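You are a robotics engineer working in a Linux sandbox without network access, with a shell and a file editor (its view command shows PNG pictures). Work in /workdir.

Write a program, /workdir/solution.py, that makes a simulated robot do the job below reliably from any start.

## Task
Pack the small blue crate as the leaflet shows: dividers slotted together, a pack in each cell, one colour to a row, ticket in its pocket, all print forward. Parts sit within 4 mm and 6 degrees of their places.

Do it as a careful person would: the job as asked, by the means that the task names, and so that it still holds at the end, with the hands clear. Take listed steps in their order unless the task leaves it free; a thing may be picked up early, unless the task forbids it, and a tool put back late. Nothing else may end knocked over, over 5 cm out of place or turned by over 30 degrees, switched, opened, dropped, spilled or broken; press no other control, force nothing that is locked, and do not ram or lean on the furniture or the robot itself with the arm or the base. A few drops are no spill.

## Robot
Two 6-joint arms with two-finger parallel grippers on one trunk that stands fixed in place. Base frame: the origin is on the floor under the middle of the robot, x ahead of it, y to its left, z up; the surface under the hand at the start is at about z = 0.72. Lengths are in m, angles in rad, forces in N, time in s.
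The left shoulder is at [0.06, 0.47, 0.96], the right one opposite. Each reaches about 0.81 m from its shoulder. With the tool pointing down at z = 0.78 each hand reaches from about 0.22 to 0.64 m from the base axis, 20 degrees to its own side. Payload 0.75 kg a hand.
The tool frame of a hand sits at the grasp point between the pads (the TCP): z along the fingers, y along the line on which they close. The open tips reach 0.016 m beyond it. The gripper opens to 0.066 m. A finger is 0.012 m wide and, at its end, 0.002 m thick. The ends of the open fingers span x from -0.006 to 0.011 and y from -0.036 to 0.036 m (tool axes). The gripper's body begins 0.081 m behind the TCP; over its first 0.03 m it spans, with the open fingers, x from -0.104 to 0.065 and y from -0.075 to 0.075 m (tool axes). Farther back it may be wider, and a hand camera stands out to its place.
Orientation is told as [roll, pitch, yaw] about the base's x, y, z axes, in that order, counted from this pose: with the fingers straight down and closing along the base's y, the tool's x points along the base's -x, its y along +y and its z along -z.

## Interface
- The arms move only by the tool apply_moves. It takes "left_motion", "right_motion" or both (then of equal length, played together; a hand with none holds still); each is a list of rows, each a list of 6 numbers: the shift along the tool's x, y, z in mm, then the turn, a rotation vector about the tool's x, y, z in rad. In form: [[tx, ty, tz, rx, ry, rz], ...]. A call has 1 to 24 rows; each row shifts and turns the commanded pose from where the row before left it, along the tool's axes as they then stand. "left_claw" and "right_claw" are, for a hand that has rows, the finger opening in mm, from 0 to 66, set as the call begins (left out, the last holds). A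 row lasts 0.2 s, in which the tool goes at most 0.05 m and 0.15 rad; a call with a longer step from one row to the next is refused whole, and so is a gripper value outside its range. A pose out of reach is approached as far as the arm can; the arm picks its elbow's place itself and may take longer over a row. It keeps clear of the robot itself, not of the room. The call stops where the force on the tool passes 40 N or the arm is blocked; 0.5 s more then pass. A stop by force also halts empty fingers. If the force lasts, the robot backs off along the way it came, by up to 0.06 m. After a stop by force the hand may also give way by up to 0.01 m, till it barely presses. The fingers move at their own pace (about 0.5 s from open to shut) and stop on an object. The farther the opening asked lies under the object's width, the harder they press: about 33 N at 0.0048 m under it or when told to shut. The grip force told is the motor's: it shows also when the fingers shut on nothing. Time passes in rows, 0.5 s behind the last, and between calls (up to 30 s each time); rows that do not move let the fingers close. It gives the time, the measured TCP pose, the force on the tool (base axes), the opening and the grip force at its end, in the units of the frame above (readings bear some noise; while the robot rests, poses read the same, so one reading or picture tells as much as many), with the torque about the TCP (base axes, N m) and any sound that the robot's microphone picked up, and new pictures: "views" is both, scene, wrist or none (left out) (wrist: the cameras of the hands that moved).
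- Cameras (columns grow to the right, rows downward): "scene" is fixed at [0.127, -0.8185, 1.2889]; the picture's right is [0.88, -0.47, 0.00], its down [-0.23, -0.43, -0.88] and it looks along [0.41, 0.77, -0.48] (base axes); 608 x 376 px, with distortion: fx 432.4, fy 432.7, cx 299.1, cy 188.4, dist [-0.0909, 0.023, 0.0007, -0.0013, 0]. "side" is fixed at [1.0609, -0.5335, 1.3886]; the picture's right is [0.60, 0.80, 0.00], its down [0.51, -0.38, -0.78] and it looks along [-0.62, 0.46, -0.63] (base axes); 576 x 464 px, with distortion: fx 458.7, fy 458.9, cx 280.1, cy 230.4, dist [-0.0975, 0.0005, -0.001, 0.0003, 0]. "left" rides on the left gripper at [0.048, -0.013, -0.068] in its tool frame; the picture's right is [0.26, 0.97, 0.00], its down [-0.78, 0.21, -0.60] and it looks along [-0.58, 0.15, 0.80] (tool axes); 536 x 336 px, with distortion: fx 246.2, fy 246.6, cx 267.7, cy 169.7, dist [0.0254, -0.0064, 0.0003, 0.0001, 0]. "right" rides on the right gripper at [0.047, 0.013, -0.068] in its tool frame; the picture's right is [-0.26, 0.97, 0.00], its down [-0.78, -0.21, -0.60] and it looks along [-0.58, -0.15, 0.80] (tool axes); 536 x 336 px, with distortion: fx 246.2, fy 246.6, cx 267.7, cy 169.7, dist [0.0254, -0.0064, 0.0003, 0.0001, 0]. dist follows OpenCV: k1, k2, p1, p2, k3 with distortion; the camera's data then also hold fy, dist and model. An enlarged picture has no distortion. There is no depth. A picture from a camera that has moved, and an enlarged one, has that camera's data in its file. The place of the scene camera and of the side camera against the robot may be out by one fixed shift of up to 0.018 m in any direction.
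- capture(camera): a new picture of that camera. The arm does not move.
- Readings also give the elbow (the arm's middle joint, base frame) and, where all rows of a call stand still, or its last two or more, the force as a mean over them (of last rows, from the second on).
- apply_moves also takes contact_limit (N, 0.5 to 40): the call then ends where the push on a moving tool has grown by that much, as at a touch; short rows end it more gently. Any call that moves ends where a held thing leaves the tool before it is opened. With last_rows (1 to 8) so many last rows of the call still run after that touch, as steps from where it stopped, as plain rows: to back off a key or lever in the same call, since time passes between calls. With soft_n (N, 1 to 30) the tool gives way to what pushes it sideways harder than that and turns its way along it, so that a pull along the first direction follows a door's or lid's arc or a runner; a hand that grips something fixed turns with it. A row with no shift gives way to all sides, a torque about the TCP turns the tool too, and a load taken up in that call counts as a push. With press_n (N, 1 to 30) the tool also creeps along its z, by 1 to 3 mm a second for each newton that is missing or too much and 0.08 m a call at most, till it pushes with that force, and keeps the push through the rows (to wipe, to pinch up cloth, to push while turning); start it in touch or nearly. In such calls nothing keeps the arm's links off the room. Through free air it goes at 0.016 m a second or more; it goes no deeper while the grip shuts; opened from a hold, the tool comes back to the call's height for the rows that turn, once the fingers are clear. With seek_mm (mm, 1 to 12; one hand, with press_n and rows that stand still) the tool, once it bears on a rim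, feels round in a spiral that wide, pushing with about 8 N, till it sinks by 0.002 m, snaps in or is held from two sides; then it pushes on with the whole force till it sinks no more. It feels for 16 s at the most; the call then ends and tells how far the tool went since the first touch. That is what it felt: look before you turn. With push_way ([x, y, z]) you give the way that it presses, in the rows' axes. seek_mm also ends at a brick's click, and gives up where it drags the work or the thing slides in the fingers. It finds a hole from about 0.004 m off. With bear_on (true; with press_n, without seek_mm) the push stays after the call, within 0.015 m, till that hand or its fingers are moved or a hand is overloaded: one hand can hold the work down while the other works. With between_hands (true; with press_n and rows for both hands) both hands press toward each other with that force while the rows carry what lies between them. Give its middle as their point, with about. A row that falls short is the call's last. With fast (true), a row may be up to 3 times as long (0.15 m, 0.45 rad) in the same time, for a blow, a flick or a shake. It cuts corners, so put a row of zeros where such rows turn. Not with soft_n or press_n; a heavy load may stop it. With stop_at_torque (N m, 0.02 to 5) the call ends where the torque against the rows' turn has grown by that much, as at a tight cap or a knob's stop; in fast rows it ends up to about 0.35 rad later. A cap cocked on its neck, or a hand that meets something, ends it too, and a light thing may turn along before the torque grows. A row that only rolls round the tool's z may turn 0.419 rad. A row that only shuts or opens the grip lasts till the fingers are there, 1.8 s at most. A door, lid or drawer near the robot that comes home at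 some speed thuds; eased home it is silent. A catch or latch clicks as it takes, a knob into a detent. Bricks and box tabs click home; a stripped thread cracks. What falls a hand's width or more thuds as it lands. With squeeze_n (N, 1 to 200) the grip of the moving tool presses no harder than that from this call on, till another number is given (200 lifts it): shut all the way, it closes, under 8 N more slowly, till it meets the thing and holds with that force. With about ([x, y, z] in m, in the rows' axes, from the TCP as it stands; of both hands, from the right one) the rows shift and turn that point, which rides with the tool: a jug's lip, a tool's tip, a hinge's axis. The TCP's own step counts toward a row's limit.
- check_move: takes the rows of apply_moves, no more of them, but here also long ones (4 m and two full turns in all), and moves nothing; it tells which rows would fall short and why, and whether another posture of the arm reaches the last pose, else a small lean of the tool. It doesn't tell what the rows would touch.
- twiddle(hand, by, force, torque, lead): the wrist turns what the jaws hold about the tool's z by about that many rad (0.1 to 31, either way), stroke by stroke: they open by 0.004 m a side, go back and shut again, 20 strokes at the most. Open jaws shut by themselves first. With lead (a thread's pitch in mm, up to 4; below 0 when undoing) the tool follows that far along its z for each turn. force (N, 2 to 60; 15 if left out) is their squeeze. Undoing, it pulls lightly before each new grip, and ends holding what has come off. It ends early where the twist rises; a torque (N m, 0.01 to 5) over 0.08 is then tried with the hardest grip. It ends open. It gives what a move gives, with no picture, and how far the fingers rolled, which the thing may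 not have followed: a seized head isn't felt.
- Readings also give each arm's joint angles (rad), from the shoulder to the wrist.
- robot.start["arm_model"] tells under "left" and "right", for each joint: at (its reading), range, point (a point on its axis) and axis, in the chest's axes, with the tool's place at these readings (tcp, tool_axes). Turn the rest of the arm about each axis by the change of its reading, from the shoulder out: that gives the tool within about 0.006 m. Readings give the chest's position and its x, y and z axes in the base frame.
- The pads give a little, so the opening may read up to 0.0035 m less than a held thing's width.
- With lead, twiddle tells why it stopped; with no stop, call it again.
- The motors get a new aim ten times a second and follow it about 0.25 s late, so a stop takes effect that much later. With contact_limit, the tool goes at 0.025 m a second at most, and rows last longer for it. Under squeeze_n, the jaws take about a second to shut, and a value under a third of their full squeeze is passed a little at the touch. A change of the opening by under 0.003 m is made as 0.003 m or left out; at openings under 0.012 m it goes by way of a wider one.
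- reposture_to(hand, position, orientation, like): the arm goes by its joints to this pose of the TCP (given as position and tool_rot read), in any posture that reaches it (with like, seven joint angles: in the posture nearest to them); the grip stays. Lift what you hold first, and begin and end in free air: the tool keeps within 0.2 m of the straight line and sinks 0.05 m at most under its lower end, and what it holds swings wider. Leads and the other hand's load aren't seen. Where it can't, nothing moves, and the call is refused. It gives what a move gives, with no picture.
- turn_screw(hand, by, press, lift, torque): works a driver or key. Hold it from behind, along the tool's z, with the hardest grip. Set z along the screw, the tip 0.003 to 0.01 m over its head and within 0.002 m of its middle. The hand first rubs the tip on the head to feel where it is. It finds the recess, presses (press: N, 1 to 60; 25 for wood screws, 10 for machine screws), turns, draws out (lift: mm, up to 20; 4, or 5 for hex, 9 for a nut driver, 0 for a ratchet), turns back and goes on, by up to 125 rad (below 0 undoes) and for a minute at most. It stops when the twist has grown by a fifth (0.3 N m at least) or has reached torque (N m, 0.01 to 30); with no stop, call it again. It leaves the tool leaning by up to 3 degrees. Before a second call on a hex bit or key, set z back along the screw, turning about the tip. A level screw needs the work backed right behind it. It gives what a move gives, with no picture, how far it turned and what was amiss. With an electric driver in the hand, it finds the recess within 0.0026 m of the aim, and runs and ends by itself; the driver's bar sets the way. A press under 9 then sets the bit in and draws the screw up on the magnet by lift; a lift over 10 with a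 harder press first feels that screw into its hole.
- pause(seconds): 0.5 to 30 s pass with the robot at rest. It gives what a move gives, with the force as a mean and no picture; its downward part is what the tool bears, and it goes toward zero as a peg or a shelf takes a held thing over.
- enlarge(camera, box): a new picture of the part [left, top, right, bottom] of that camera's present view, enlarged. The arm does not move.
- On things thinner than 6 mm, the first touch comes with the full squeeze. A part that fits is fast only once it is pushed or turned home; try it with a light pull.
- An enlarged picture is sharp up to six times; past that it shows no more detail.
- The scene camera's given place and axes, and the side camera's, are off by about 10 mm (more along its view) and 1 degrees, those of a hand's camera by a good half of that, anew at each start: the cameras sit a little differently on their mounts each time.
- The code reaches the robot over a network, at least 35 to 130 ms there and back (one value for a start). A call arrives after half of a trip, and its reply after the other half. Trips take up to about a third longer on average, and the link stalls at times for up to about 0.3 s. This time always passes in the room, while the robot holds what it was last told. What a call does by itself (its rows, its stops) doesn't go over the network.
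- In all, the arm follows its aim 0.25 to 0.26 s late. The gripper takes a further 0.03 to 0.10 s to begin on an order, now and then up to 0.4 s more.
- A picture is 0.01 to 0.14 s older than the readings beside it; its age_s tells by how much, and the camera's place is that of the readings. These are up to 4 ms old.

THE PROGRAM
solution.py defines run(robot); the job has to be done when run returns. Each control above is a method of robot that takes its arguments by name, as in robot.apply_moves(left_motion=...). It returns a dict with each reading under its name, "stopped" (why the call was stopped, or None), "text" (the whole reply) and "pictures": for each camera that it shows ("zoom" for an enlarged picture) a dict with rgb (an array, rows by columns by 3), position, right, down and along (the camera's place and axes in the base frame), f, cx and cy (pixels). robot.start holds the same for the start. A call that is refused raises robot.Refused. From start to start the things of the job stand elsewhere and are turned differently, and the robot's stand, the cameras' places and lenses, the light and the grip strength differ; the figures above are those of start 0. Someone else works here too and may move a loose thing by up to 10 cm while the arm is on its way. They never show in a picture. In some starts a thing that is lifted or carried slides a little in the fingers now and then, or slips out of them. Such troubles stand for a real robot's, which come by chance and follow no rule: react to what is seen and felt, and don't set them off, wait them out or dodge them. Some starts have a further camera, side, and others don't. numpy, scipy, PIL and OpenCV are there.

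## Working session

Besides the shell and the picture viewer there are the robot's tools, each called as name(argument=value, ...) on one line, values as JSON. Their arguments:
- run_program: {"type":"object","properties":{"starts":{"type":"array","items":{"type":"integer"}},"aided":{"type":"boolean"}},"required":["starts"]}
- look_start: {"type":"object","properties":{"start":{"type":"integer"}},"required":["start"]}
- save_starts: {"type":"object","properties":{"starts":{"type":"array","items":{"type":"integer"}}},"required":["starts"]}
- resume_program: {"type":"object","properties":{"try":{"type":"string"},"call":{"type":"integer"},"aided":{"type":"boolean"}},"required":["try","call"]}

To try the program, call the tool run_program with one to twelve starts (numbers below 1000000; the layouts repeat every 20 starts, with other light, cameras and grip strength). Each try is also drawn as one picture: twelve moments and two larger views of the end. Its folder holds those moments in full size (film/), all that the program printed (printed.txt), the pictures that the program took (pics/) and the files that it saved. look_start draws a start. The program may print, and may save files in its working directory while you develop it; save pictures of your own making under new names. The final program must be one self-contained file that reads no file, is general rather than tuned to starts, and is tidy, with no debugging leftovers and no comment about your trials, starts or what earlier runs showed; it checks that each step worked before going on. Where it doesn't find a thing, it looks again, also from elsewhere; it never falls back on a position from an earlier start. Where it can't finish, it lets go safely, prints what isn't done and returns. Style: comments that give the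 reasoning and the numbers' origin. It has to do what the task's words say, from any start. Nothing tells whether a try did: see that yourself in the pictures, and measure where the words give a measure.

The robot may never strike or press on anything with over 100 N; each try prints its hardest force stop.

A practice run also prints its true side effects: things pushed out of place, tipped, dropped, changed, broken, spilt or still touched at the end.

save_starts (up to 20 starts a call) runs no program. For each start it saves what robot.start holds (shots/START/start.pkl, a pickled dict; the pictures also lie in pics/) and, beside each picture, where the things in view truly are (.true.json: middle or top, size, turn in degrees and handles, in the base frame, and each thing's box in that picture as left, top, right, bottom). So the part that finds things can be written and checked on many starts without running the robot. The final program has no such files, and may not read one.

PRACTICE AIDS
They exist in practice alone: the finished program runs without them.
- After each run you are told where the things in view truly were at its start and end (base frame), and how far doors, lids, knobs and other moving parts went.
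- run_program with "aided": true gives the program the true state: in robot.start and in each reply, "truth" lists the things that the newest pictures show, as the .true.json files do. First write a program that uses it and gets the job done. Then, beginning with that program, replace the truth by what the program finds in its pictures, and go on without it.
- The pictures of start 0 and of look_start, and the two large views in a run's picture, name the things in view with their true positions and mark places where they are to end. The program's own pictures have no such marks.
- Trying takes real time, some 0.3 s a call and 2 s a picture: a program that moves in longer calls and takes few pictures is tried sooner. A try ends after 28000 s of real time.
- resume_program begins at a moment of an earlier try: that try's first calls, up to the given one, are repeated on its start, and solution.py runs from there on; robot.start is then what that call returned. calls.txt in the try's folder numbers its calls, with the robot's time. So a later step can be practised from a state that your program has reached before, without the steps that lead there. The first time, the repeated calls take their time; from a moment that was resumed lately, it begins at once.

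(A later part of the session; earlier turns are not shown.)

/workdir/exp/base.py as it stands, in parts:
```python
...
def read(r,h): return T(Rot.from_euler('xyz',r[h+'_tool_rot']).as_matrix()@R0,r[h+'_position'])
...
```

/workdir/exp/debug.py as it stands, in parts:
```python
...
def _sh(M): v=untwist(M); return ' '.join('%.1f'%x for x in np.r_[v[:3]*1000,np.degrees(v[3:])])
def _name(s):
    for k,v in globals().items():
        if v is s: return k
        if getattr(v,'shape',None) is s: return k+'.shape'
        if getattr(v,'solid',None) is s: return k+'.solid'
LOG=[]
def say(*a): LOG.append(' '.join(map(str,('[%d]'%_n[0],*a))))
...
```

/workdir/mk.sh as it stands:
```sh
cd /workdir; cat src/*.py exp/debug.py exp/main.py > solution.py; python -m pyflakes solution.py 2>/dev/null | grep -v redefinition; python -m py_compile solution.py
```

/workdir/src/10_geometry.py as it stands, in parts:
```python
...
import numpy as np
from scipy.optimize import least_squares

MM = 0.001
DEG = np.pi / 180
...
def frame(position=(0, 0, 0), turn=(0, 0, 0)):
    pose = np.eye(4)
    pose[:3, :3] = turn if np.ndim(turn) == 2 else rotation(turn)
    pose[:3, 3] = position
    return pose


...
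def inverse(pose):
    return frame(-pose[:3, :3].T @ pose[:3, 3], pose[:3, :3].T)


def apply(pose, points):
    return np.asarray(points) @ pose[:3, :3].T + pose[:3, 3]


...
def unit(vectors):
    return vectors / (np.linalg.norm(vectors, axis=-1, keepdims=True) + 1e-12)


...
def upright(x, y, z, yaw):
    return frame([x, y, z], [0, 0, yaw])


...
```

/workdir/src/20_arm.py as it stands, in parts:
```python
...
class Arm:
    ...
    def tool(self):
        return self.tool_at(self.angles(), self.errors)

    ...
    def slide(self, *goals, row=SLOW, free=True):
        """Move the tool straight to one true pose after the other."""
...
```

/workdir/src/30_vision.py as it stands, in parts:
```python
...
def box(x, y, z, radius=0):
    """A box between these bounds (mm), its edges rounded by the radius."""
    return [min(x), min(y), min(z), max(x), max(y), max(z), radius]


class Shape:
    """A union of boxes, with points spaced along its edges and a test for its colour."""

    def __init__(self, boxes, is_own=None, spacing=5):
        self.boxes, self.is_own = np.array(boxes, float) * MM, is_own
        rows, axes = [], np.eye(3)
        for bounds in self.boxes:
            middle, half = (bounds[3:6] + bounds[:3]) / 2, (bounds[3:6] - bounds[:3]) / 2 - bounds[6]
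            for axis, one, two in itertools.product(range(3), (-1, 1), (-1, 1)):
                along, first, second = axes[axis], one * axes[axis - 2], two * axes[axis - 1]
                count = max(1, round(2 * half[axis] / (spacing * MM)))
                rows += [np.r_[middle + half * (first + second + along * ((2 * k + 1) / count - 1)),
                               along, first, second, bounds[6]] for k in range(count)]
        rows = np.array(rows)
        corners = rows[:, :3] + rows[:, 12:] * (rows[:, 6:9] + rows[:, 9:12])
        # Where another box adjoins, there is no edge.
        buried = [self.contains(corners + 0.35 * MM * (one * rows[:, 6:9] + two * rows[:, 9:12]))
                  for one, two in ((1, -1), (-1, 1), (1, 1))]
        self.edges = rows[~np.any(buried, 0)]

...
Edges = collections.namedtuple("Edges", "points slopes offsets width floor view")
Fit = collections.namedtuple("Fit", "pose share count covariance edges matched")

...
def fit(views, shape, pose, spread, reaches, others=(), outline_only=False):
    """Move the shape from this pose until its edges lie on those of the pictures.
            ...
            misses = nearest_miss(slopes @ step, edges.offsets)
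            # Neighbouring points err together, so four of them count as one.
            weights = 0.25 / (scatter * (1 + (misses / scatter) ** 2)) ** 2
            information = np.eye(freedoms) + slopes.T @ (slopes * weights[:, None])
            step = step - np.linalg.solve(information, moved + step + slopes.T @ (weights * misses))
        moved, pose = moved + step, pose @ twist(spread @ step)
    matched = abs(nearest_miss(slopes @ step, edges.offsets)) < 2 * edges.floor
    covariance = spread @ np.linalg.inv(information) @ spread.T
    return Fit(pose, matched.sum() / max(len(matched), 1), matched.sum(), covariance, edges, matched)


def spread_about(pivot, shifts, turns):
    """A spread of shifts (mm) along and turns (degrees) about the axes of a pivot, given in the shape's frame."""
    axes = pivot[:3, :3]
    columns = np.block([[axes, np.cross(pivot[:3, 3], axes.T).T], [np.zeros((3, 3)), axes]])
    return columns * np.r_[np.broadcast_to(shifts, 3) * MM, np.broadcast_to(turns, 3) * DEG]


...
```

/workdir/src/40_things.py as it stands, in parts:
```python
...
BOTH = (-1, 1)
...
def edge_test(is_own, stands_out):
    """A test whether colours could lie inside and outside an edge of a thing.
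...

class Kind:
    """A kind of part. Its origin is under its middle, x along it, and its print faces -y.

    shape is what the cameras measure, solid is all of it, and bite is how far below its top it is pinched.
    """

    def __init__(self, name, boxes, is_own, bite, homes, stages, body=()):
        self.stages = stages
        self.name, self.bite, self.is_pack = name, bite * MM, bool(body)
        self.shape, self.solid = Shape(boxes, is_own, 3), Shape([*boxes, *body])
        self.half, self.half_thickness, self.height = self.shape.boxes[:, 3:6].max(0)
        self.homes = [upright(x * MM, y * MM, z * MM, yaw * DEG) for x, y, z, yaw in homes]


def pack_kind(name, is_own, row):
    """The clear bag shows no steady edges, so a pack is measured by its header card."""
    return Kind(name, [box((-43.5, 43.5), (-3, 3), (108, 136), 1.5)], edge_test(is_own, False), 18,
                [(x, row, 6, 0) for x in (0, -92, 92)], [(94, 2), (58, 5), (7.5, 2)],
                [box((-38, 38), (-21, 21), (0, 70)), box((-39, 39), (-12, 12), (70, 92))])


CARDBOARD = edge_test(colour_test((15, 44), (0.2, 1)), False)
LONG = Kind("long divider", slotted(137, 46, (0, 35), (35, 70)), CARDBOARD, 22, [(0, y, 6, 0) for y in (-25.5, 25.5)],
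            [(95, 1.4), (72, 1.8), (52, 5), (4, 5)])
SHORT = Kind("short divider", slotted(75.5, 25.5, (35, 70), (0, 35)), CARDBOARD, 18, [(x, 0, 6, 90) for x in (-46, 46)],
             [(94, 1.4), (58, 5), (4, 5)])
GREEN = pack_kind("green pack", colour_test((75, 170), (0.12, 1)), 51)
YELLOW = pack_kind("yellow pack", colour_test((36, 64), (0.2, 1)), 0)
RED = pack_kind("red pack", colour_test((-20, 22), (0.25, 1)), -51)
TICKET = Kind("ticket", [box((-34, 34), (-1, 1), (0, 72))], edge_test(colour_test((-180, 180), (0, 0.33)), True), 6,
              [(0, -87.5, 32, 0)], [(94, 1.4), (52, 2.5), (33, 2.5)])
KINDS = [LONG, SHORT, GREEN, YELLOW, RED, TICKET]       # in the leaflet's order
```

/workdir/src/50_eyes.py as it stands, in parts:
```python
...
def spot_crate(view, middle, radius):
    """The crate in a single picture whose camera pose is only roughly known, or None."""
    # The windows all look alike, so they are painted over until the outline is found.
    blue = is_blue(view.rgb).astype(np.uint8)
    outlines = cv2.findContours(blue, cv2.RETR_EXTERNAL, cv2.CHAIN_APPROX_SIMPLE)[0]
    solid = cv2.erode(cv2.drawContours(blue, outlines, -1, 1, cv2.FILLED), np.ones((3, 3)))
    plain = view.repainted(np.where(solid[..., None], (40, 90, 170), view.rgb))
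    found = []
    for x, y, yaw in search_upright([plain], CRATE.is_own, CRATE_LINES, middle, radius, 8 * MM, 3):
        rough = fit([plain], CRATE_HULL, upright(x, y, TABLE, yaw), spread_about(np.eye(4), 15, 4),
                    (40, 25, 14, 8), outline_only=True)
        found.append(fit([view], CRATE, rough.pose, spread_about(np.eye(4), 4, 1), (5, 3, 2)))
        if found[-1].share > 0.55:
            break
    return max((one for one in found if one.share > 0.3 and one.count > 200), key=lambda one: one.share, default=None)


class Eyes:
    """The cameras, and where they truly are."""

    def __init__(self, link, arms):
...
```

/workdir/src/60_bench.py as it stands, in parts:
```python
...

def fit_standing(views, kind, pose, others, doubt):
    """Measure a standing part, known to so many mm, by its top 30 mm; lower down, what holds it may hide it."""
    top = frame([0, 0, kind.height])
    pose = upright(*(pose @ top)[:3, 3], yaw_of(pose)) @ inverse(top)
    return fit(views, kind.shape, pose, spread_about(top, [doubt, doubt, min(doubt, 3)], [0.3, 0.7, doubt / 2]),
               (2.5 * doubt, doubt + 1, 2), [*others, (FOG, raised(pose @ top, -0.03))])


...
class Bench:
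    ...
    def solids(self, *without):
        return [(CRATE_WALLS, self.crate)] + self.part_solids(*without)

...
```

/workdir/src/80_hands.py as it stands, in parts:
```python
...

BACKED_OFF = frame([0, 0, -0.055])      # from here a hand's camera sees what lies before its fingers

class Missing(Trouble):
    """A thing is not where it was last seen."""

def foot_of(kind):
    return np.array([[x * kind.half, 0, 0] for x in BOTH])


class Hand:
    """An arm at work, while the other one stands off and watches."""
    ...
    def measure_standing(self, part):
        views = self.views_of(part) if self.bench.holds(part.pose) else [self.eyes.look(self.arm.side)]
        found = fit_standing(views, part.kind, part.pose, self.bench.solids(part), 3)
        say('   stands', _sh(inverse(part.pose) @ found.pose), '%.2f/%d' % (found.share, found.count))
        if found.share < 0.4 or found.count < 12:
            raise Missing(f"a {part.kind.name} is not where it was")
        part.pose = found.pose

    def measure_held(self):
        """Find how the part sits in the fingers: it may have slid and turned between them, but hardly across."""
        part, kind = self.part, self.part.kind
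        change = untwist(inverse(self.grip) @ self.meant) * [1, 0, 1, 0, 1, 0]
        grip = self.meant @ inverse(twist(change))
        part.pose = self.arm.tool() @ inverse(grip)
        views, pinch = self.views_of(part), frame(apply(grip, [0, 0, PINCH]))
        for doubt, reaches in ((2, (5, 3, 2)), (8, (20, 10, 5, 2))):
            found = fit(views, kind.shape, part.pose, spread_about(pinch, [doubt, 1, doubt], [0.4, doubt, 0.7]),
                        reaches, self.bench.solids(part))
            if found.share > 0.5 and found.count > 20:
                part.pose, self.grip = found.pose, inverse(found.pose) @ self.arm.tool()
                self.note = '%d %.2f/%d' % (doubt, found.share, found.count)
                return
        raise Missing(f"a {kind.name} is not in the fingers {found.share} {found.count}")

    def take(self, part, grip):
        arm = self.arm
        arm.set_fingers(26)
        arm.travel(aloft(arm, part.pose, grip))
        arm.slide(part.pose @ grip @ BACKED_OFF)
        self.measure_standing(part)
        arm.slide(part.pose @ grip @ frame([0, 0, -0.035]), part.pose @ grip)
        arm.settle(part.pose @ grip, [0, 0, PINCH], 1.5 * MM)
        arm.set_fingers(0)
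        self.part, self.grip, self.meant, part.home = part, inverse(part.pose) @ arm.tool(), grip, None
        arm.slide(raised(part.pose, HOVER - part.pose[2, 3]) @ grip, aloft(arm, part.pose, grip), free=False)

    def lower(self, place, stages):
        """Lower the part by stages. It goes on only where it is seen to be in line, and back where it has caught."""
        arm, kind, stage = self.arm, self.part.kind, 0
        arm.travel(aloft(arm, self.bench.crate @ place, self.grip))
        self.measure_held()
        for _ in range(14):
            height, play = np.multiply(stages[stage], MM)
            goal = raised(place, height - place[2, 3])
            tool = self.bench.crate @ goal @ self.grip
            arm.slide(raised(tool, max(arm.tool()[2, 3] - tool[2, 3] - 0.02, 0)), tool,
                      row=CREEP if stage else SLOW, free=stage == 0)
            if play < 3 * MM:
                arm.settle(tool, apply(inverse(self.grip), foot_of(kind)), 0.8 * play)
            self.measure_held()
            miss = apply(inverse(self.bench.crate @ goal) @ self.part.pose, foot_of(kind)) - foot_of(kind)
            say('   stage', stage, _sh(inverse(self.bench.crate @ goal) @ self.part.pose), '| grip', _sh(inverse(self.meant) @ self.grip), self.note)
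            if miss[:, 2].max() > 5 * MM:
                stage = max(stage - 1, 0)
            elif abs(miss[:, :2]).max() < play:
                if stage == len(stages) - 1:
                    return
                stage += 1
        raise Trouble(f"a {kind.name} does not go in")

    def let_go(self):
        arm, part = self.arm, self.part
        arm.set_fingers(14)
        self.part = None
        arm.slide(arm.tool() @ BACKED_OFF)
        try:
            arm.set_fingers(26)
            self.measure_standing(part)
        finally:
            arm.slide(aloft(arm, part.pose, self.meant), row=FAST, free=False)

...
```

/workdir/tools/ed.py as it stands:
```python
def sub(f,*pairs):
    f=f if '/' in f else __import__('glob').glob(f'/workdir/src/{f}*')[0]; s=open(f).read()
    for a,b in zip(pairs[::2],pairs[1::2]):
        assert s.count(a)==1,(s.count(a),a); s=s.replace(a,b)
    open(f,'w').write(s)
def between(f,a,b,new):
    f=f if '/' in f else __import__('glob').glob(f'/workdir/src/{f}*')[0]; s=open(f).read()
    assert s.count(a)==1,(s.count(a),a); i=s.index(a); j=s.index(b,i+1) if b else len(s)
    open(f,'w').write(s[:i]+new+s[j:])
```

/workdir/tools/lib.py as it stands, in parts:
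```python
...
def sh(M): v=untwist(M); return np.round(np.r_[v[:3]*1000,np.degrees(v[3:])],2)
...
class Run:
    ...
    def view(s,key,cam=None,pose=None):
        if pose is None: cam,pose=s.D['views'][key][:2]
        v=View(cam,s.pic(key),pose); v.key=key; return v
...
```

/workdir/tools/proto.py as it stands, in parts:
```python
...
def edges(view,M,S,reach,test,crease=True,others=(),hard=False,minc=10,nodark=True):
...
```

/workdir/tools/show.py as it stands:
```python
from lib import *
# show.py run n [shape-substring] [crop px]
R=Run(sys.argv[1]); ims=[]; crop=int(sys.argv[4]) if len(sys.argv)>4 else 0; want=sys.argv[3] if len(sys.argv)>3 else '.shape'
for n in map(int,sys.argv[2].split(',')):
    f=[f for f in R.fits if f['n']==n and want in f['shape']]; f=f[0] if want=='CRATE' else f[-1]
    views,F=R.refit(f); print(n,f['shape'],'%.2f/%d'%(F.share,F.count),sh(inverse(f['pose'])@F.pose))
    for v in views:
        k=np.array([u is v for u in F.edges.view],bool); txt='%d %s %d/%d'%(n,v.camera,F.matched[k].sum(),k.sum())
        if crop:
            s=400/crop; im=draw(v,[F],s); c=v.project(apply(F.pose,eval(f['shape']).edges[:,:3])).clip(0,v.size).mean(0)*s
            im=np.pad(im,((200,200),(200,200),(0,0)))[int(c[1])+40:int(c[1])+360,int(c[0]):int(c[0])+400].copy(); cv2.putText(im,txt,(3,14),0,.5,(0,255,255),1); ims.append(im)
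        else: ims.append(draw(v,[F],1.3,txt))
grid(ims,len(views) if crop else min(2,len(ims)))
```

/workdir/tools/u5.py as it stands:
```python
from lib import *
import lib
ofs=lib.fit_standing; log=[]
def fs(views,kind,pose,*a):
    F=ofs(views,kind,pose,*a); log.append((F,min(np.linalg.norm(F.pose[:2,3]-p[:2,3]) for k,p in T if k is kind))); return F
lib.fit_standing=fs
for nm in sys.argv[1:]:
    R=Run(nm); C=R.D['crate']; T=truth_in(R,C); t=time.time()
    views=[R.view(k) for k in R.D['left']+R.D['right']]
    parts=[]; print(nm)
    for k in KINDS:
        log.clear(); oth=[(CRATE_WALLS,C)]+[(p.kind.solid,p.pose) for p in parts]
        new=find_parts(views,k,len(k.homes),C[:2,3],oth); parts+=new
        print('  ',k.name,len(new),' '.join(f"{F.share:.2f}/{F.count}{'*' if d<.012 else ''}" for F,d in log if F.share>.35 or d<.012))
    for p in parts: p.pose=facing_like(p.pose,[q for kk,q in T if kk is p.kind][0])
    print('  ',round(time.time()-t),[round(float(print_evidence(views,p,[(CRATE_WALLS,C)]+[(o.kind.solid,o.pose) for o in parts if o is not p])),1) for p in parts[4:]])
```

View /workdir/v/a.png

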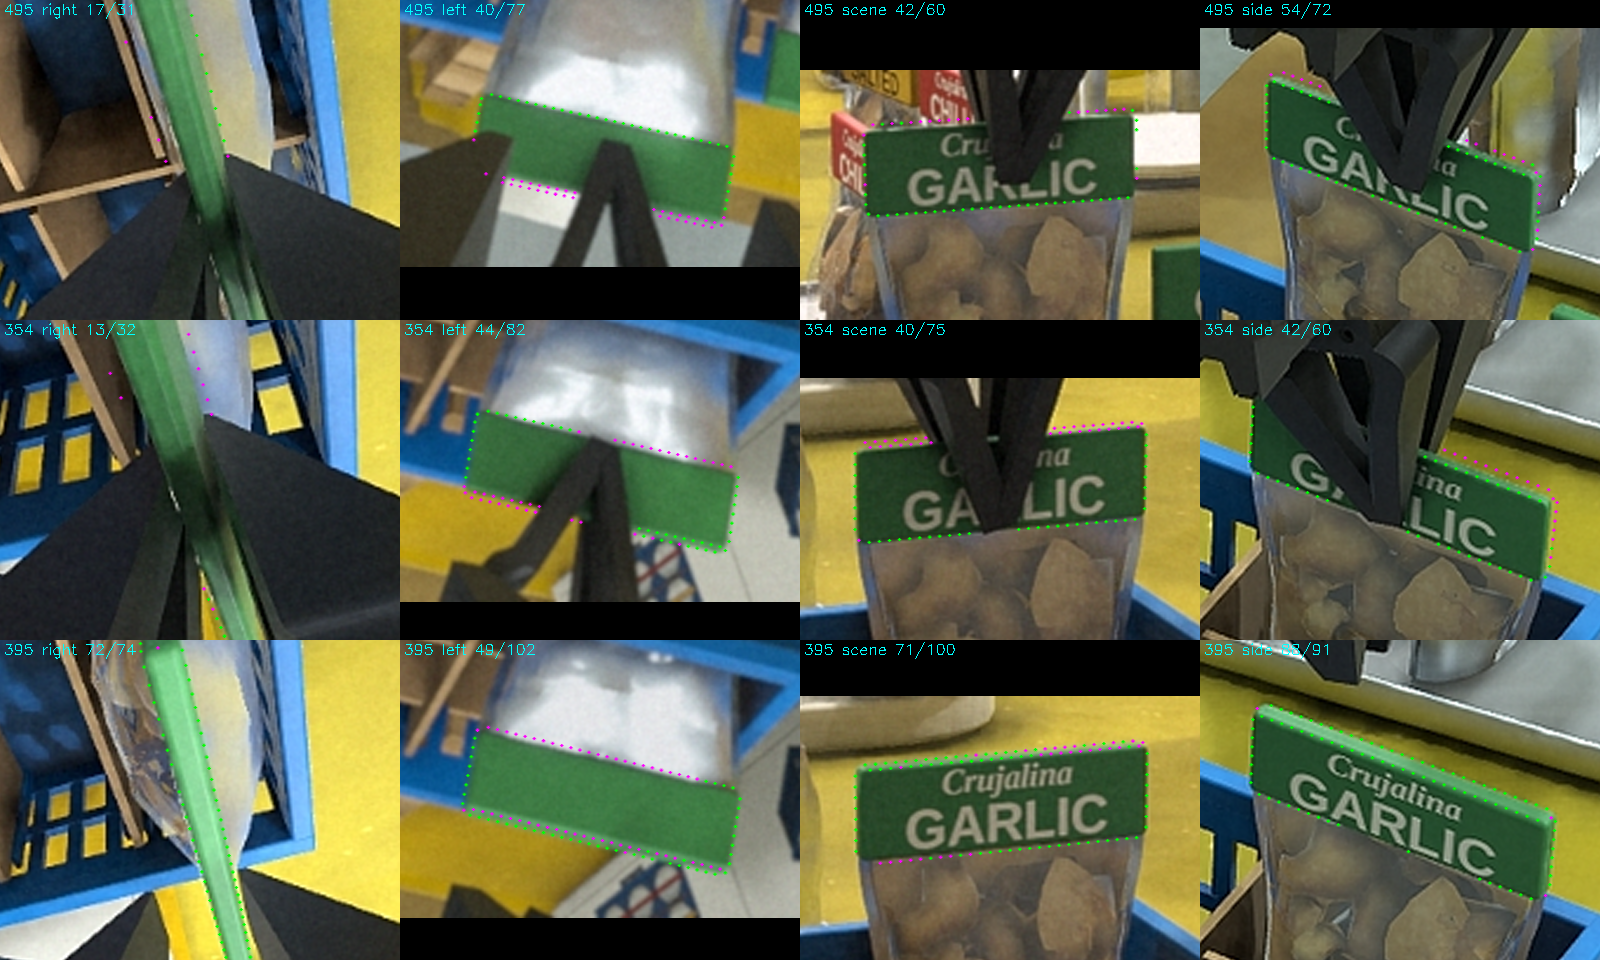

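```bash
cd /workdir/tools && python - <<'E'
from ed import *
sub('30','''is_own=None, spacing=5):''','''is_own=None, spacing=5, fewest=1):''','count = max(1, round(2 * half','count = max(fewest, round(2 * half',
'"pose share count covariance edges matched"','"pose share least_share count covariance edges matched"',
'''    return Fit(pose, matched.sum() / max(len(matched), 1), matched.sum(), covariance, edges, matched)''',
'''    # A card that is out along its length still matches on its long edges; only the share in that direction drops.
    holds = slopes / edges.floor[:, None] / 4
    least = eigvalsh(np.eye(freedoms) + holds[matched].T @ holds[matched], np.eye(freedoms) + holds.T @ holds)[0]
    return Fit(pose, matched.sum() / max(len(matched), 1), least, matched.sum(), covariance, edges, matched)''')
sub('10','from scipy.optimize','from scipy.linalg import eigvalsh\nfrom scipy.optimize')
between('40','class Kind','CARDBOARD =','''class Kind:
    """A kind of part. Its origin is under its middle, x along it, and its print faces -y.

    shape is what the cameras measure, pinched is that in the fingers, and solid is all of it. bite is how far below
    its top it is held. On its way in it stops at stages: the height of its foot, and how far aside that may be.
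    """

    is_pack = False

    def __init__(self, name, boxes, is_own, bite, homes, stages):
        self.name, self.bite, self.stages = name, bite * MM, stages
        self.shape = self.pinched = self.solid = Shape(boxes, is_own, 3, 3)
        self.half, self.half_thickness, self.height = self.shape.boxes[:, 3:6].max(0)
        self.foot = np.array([[side * self.half, 0, 0] for side in BOTH])
        self.homes = [upright(x * MM, y * MM, z * MM, yaw * DEG) for x, y, z, yaw in homes]


class PackKind(Kind):
    """The clear bag shows no steady edges, so a pack is measured by its header card, which the fingers flatten."""

    is_pack = True

    def __init__(self, name, is_own, row):
        header, flattened = (box((-43.3, 43.3), (-half, half), (109, 136), half / 2) for half in (3, 1.8))
        super().__init__(name, [header], edge_test(is_own, False), 18, [(x, row, 6, 0) for x in (0, -92, 92)],
                         [(94, 2), (58, 5), (7.5, 2)])
        self.pinched = Shape([flattened], self.shape.is_own, 3, 3)
        self.solid = Shape([header, box((-38, 38), (-21, 21), (0, 70)), box((-39, 39), (-12, 12), (70, 92))])


''')
s=open('../src/40_things.py').read().replace('pack_kind(','PackKind('); open('../src/40_things.py','w').write(s)
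sub('../exp/debug.py',"        if getattr(v,'solid'","        if getattr(v,'pinched',None) is s: return k+'.pinched'\n        if getattr(v,'solid'")
E
sed -i "s/else '.shape'/else '.'/" show.py; cd ..; cat > tools/w4.py <<'E'
from lib import *
for nm in sys.argv[1:]:
    R=Run(nm)
    for f in [f for f in R.fits if '.shape' in f['shape'] and f['n']>74 and len(f['views'])==1 and f['others'][-1][0]=='FOG']:
        views=[R.view(*v) for v in f['views']]; K=eval(f['shape'][:-6]); s=''
        for d in(3,8):
            F=fit_standing(views,K,f['pose'],[(eval(n),p) for n,p in f['others'][:-1]],d); s+=' | %.2f %.2f %d %s %s'%(F.share,F.least_share,F.count,sh(inverse(f['pose'])@F.pose)[[0,1,2,5]].round(1),(np.sqrt(np.diag(F.covariance))[[0,2]]*1000).round(1))
        print(f['n'],K.name[:5],s)
E
python tools/w4.py 012_start5 012_start12
```

```text
77 long   | 0.75 0.33 83 [-1.2  0.2  0.5  0. ] [0.7 0.9] | 0.74 0.34 81 [-1.2  0.2  0.5  0. ] [0.7 0.9]
128 long   | 0.85 0.31 86 [ 2.  -1.8  0.4  0. ] [0.7 0.8] | 0.85 0.31 87 [ 2.  -1.9  0.3  0. ] [0.7 0.8]
189 short  | 1.00 1.00 53 [ 0.6 -3.4 -0.8 -0.2] [2.2 2.1] | 1.00 1.00 53 [ 1.  -3.5 -0.3 -0.2] [3.  2.7]
239 short  | 0.98 0.69 54 [-0.9 -3.5  1.1 -0.1] [2.3 2.1] | 0.96 0.35 53 [-1.7 -3.5  0.5 -0.1] [3.2 2.7]
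277 green  | 0.96 0.93 75 [-0.9 -0.1 -0.2  0.2] [1.5 1. ] | 0.95 0.90 74 [-0.9 -0.1 -0.2  0.2] [1.5 1. ]
300 green  | 0.92 0.89 61 [0.4 0.  1.2 0.2] [1.4 0.9] | 0.92 0.84 61 [0.4 0.  1.4 0.4] [1.4 0.9]
306 green  | 0.96 0.94 70 [-1.2  1.1  0.8  0.1] [1.6 1. ] | 0.99 0.97 72 [-1.2  1.1  0.8  0.1] [1.6 1. ]
401 green  | 0.71 0.13 55 [-1.5  0.7 -0.4 -0.2] [1.7 2.6] | 0.74 0.16 58 [-2.8  0.7 -0.3 -0.2] [1.5 2.6]
425 green  | 0.71 0.07 53 [-0.8 -0.2 -0.4  0.4] [1.8 2.7] | 0.72 0.16 55 [-4.7 -0.2 -0.3  0.4] [1.6 2.6]
432 green  | 0.74 0.02 56 [-0.2  0.5  0.3 -0.2] [3.2 2.7] | 0.79 0.07 61 [-2.6  0.4  0.2 -0.3] [1.7 2.7]
87 ticke  | 0.03 0.06 1 [-0.2 -0.7 -0.  -0.1] [3.1 3. ] | 0.13 0.05 6 [ 0.  12.2 -0.4 -1.2] [8. 3.]
101 long   | 0.68 0.32 81 [ 4.8 -1.8  2.4  0.4] [0.8 1.4] | 0.67 0.23 80 [ 4.9 -1.8  2.5  0.3] [0.8 1.4]
158 long   | 0.77 0.20 89 [0.8 0.9 0.4 0.5] [0.9 1.5] | 0.70 0.22 81 [ 2.7  0.8 -0.4  0.5] [1.  1.6]
200 short  | 0.87 0.08 48 [ 0.3 -1.5  0.5  0.8] [2.8 2.7] | 0.96 0.68 52 [-3.2 -1.6 -0.3  0.8] [2.4 2.8]
260 short  | 0.95 0.70 54 [ 1.7 -0.8  2.2  1. ] [2.3 2. ] | 0.98 0.96 57 [ 3.5 -1.   0.8  1.1] [3.3 2.7]
352 green  | 0.80 0.76 61 [-1.8  0.6  0.8 -0.1] [1.4 0.8] | 0.80 0.76 61 [-1.7  0.7  0.8 -0. ] [1.4 0.8]
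```

```bash
cd /workdir && python tools/show.py 012_start5 432,401,306,189
```

```text
432 GREEN.shape 0.74/56 [ 0.2   0.81  0.09 -0.11 -0.03 -0.2 ]
401 GREEN.shape 0.62/48 [ 1.08  0.93 -0.19  0.18 -0.   -0.12]
306 GREEN.shape 0.97/71 [ 0.18  1.63  0.46  0.44 -0.1   0.11]
189 SHORT.shape 1.00/53 [ 0.52 -3.22 -0.85  0.34 -0.05 -0.16]
```

View /workdir/v/a.png

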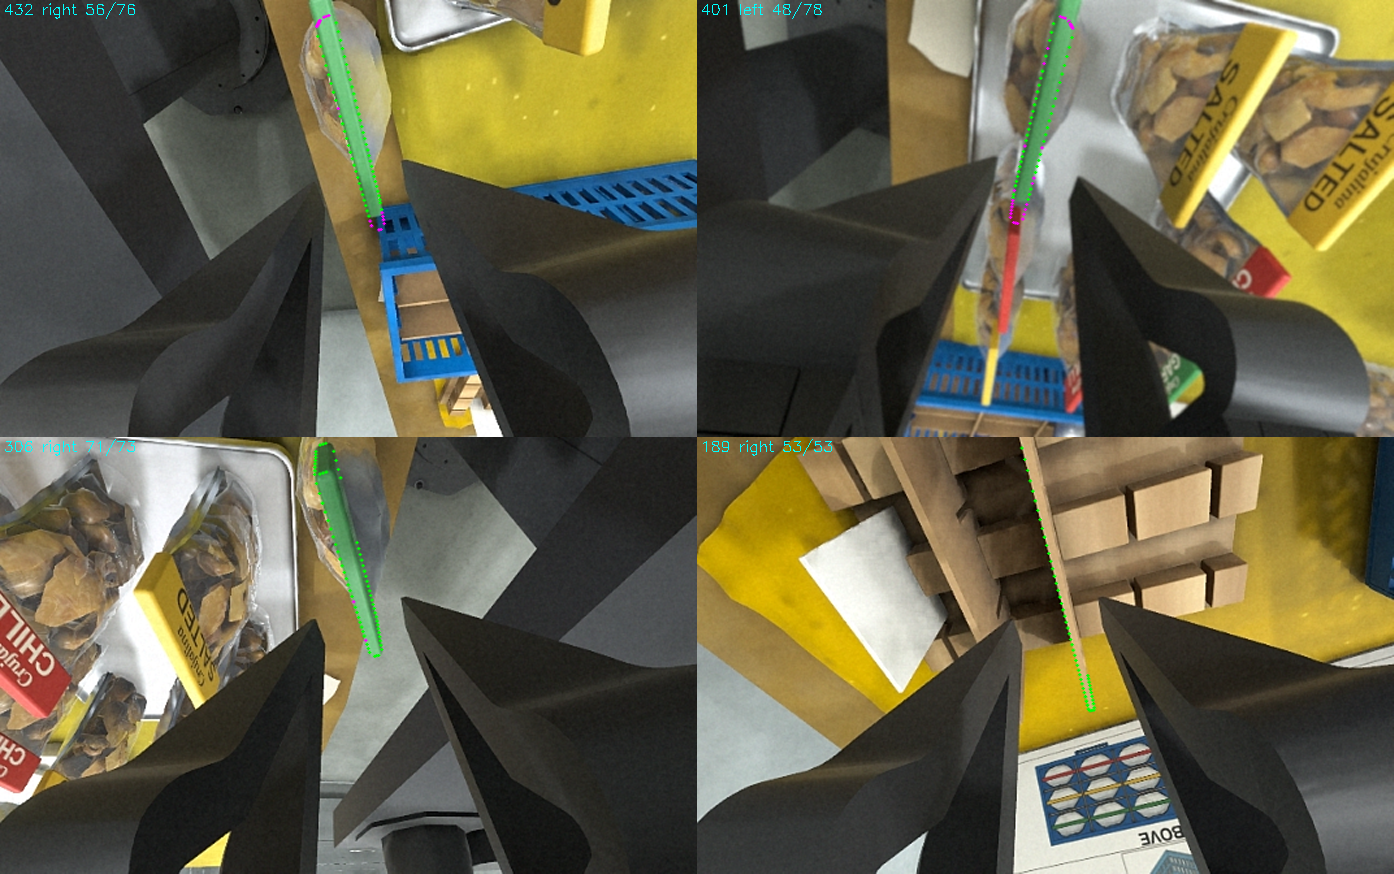

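```bash
cd /workdir/tools && python - <<'E'
from ed import *
sub('60','''def fit_standing(''','''def fit_sheet(views, shape, pose, spread, reaches, others):
    """Only its short ends tell where a sheet is along its length, so other places are tried until they match too."""
    def merit(one):
        return (2 * one.matched - 1) @ (0.1 + unit(one.edges.slopes[:, :3])[:, 0] ** 2)

    found = [fit(views, shape, pose, spread, reaches, others)]
    for shift in (7, -7, 14, -14, 21, -21):
        if found[0].share > 0.3 and max(found, key=merit).least_share < 0.45:
            found.append(fit(views, shape, found[0].pose @ frame([shift * MM, 0, 0]), spread, (7, 4, 2), others))
    return max(found, key=merit)


def fit_standing(''','''    return fit(views, kind.shape, pose, spread_about(top, [doubt, doubt, min(doubt, 3)], [0.3, 0.7, doubt / 2]),
               (2.5''','''    return fit_sheet(views, kind.shape, pose, spread_about(top, [doubt, doubt, min(doubt, 3)], [0.3, 0.7, doubt / 2]),
                     (2.5''')
sub('80','BACKED_OFF = frame([0, 0, -0.055])      #','BACKED_OFF = frame([0.018, 0, -0.06])   #','''def foot_of(kind):
    return np.array([[x * kind.half, 0, 0] for x in BOTH])


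''','',"apply(inverse(self.grip), foot_of(kind))","apply(inverse(self.grip), kind.foot)","foot_of(kind)) - foot_of(kind)","kind.foot) - kind.foot",
"arm.slide(arm.tool() @ BACKED_OFF)","arm.slide(arm.tool() @ frame([0, 0, -0.035]), arm.tool() @ BACKED_OFF)",
"'%.2f/%d' % (found.share, found.count))","'%.2f %.2f/%d' % (found.share, found.least_share, found.count))")
between('80','        for doubt, reaches in ((2','    def take','''        found = []
        for doubt, reaches in ((2, (6, 3, 2)), (7, (18, 10, 5, 2)), (14, (35, 18, 10, 5, 2))):
            spread = spread_about(pinch, [doubt, 1, doubt], [0.4, doubt, 0.7])
            found.append(fit_sheet(views, kind.pinched, part.pose, spread, reaches, self.bench.solids(part)))
            if found[-1].share > 0.55 and found[-1].least_share > 0.3:
                break
        best = max(found, key=lambda one: one.share * one.count)
        self.note = '%d %.2f %.2f/%d' % (doubt, best.share, best.least_share, best.count)
        if best.share < 0.4 or best.count < 20:
            raise Missing(f"a {kind.name} is not in the fingers {self.note}")
        part.pose, self.grip = best.pose, inverse(best.pose) @ self.arm.tool()

''')
sub('80','''        self.measure_held()
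        for _ in range(14)''','''        self.measure_held()
        say('   aloft grip', _sh(inverse(self.meant) @ self.grip), self.note)
        for _ in range(14)''')
E
cd ..; python tools/w4.py 012_start5 012_start12 | cut -c1-70; sh mk.sh
```

```text
77 long   | 0.75 0.45 88 [-8.5  0.2 -0.   0. ] [0.8 1.1] | 0.76 0.38 9
128 long   | 0.85 0.31 86 [ 2.  -1.8  0.4  0. ] [0.7 0.8] | 0.85 0.31 
189 short  | 1.00 1.00 53 [ 0.6 -3.4 -0.8 -0.2] [2.2 2.1] | 1.00 1.00 
239 short  | 0.98 0.69 54 [-0.9 -3.5  1.1 -0.1] [2.3 2.1] | 0.96 0.35 
277 green  | 0.96 0.93 75 [-0.9 -0.1 -0.2  0.2] [1.5 1. ] | 0.95 0.90 
300 green  | 0.92 0.89 61 [0.4 0.  1.2 0.2] [1.4 0.9] | 0.92 0.84 61 [
306 green  | 0.96 0.94 70 [-1.2  1.1  0.8  0.1] [1.6 1. ] | 0.99 0.97 
401 green  | 0.87 0.39 53 [-14.4   0.8  -0.1  -0. ] [2.2 2.4] | 0.89 0
425 green  | 0.87 0.09 54 [-14.9  -0.2  -0.7   0.4] [3.1 2.7] | 0.94 0
432 green  | 0.95 0.87 62 [-8.   0.5 -0.1 -0.4] [2.2 2.3] | 0.97 0.95 
87 ticke  | 0.03 0.06 1 [-0.2 -0.7 -0.  -0.1] [3.1 3. ] | 0.13 0.05 6 
101 long   | 0.69 0.33 83 [ 1.9 -1.5  3.6  0.4] [0.7 1.4] | 0.70 0.05 
158 long   | 0.79 0.03 72 [-13.2   0.8   0.6   0.5] [2.8 2.6] | 0.80 0
200 short  | 0.98 0.70 53 [-4.9 -1.4  1.9  0.8] [1.9 2.4] | 0.96 0.68 
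260 short  | 0.95 0.70 54 [ 1.7 -0.8  2.2  1. ] [2.3 2. ] | 0.98 0.96 
352 green  | 0.80 0.76 61 [-1.8  0.6  0.8 -0.1] [1.4 0.8] | 0.80 0.76 
```

```bash
cd /workdir/tools && python - <<'E'
from ed import *
sub('60','return (2 * one.matched - 1) @ (0.1 + unit(one.edges.slopes[:, :3])[:, 0] ** 2)','return one.matched @ (0.05 + unit(one.edges.slopes[:, :3])[:, 0] ** 2) + (one is found[0])')
E
cd ..; python tools/w4.py 012_start5 012_start12 | cut -c1-70; python tools/u5.py 011_start5 011_start11; sh mk.sh
```

```text
77 long   | 0.75 0.45 88 [-8.5  0.2 -0.   0. ] [0.8 1.1] | 0.76 0.38 9
128 long   | 0.85 0.31 86 [ 2.  -1.8  0.4  0. ] [0.7 0.8] | 0.85 0.31 
189 short  | 1.00 1.00 53 [ 0.6 -3.4 -0.8 -0.2] [2.2 2.1] | 1.00 1.00 
239 short  | 0.98 0.69 54 [-0.9 -3.5  1.1 -0.1] [2.3 2.1] | 0.96 0.35 
277 green  | 0.96 0.93 75 [-0.9 -0.1 -0.2  0.2] [1.5 1. ] | 0.95 0.90 
300 green  | 0.92 0.89 61 [0.4 0.  1.2 0.2] [1.4 0.9] | 0.92 0.84 61 [
306 green  | 0.96 0.94 70 [-1.2  1.1  0.8  0.1] [1.6 1. ] | 0.99 0.97 
401 green  | 0.71 0.13 55 [-1.5  0.7 -0.4 -0.2] [1.7 2.6] | 0.74 0.16 
425 green  | 0.81 0.18 61 [-8.3 -0.2 -0.1  0.3] [1.7 2.6] | 0.72 0.16 
432 green  | 0.95 0.87 62 [-8.   0.5 -0.1 -0.4] [2.2 2.3] | 0.79 0.07 
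87 ticke  | 0.03 0.06 1 [-0.2 -0.7 -0.  -0.1] [3.1 3. ] | 0.13 0.05 6 
101 long   | 0.69 0.33 83 [ 1.9 -1.5  3.6  0.4] [0.7 1.4] | 0.68 0.27 
158 long   | 0.70 0.23 83 [-3.1  1.   2.4  0.5] [0.7 1. ] | 0.80 0.40 
200 short  | 0.98 0.70 53 [-4.9 -1.4  1.9  0.8] [1.9 2.4] | 0.96 0.68 
260 short  | 0.95 0.70 54 [ 1.7 -0.8  2.2  1. ] [2.3 2. ] | 0.98 0.96 
352 green  | 0.80 0.76 61 [-1.8  0.6  0.8 -0.1] [1.4 0.8] | 0.80 0.76 
011_start5
   long divider 2 0.80/429* 0.72/420*
   short divider 2 0.85/358* 0.84/316*
   green pack 3 0.72/210* 0.72/248* 0.65/189*
   yellow pack 3 0.68/288* 0.75/239* 0.69/181* 0.44/101
   red pack 3 0.63/209* 0.61/241* 0.66/148*
   ticket 1 0.87/179*
   11 [0.7, 0.3, 0.3, 0.6, 0.5, 0.9, 0.6, 0.5, 0.6, 0.6]
011_start11
   long divider 2 0.63/508* 0.77/637* 0.45/329 0.48/262 0.53/320 0.50/322 0.54/292 0.40/259 0.47/241
   short divider 2 0.82/321* 0.84/281*
   green pack 3 0.74/235* 0.89/284* 0.75/229*
   yellow pack 3 0.88/376* 0.84/267* 0.86/241*
   red pack 3 0.90/339* 0.81/312* 0.85/247*
   ticket 1 0.82/139*
   12 [0.3, 0.5, 0.5, 0.4, 0.5, 0.8, 0.3, 0.6, 0.4, -0.0]
```

```bash
cd /workdir && sed -i 's/key=merit).least_share < 0.45/key=merit).least_share < 0.28/' src/60_bench.py && sh mk.sh
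```

```text
(no output)
```

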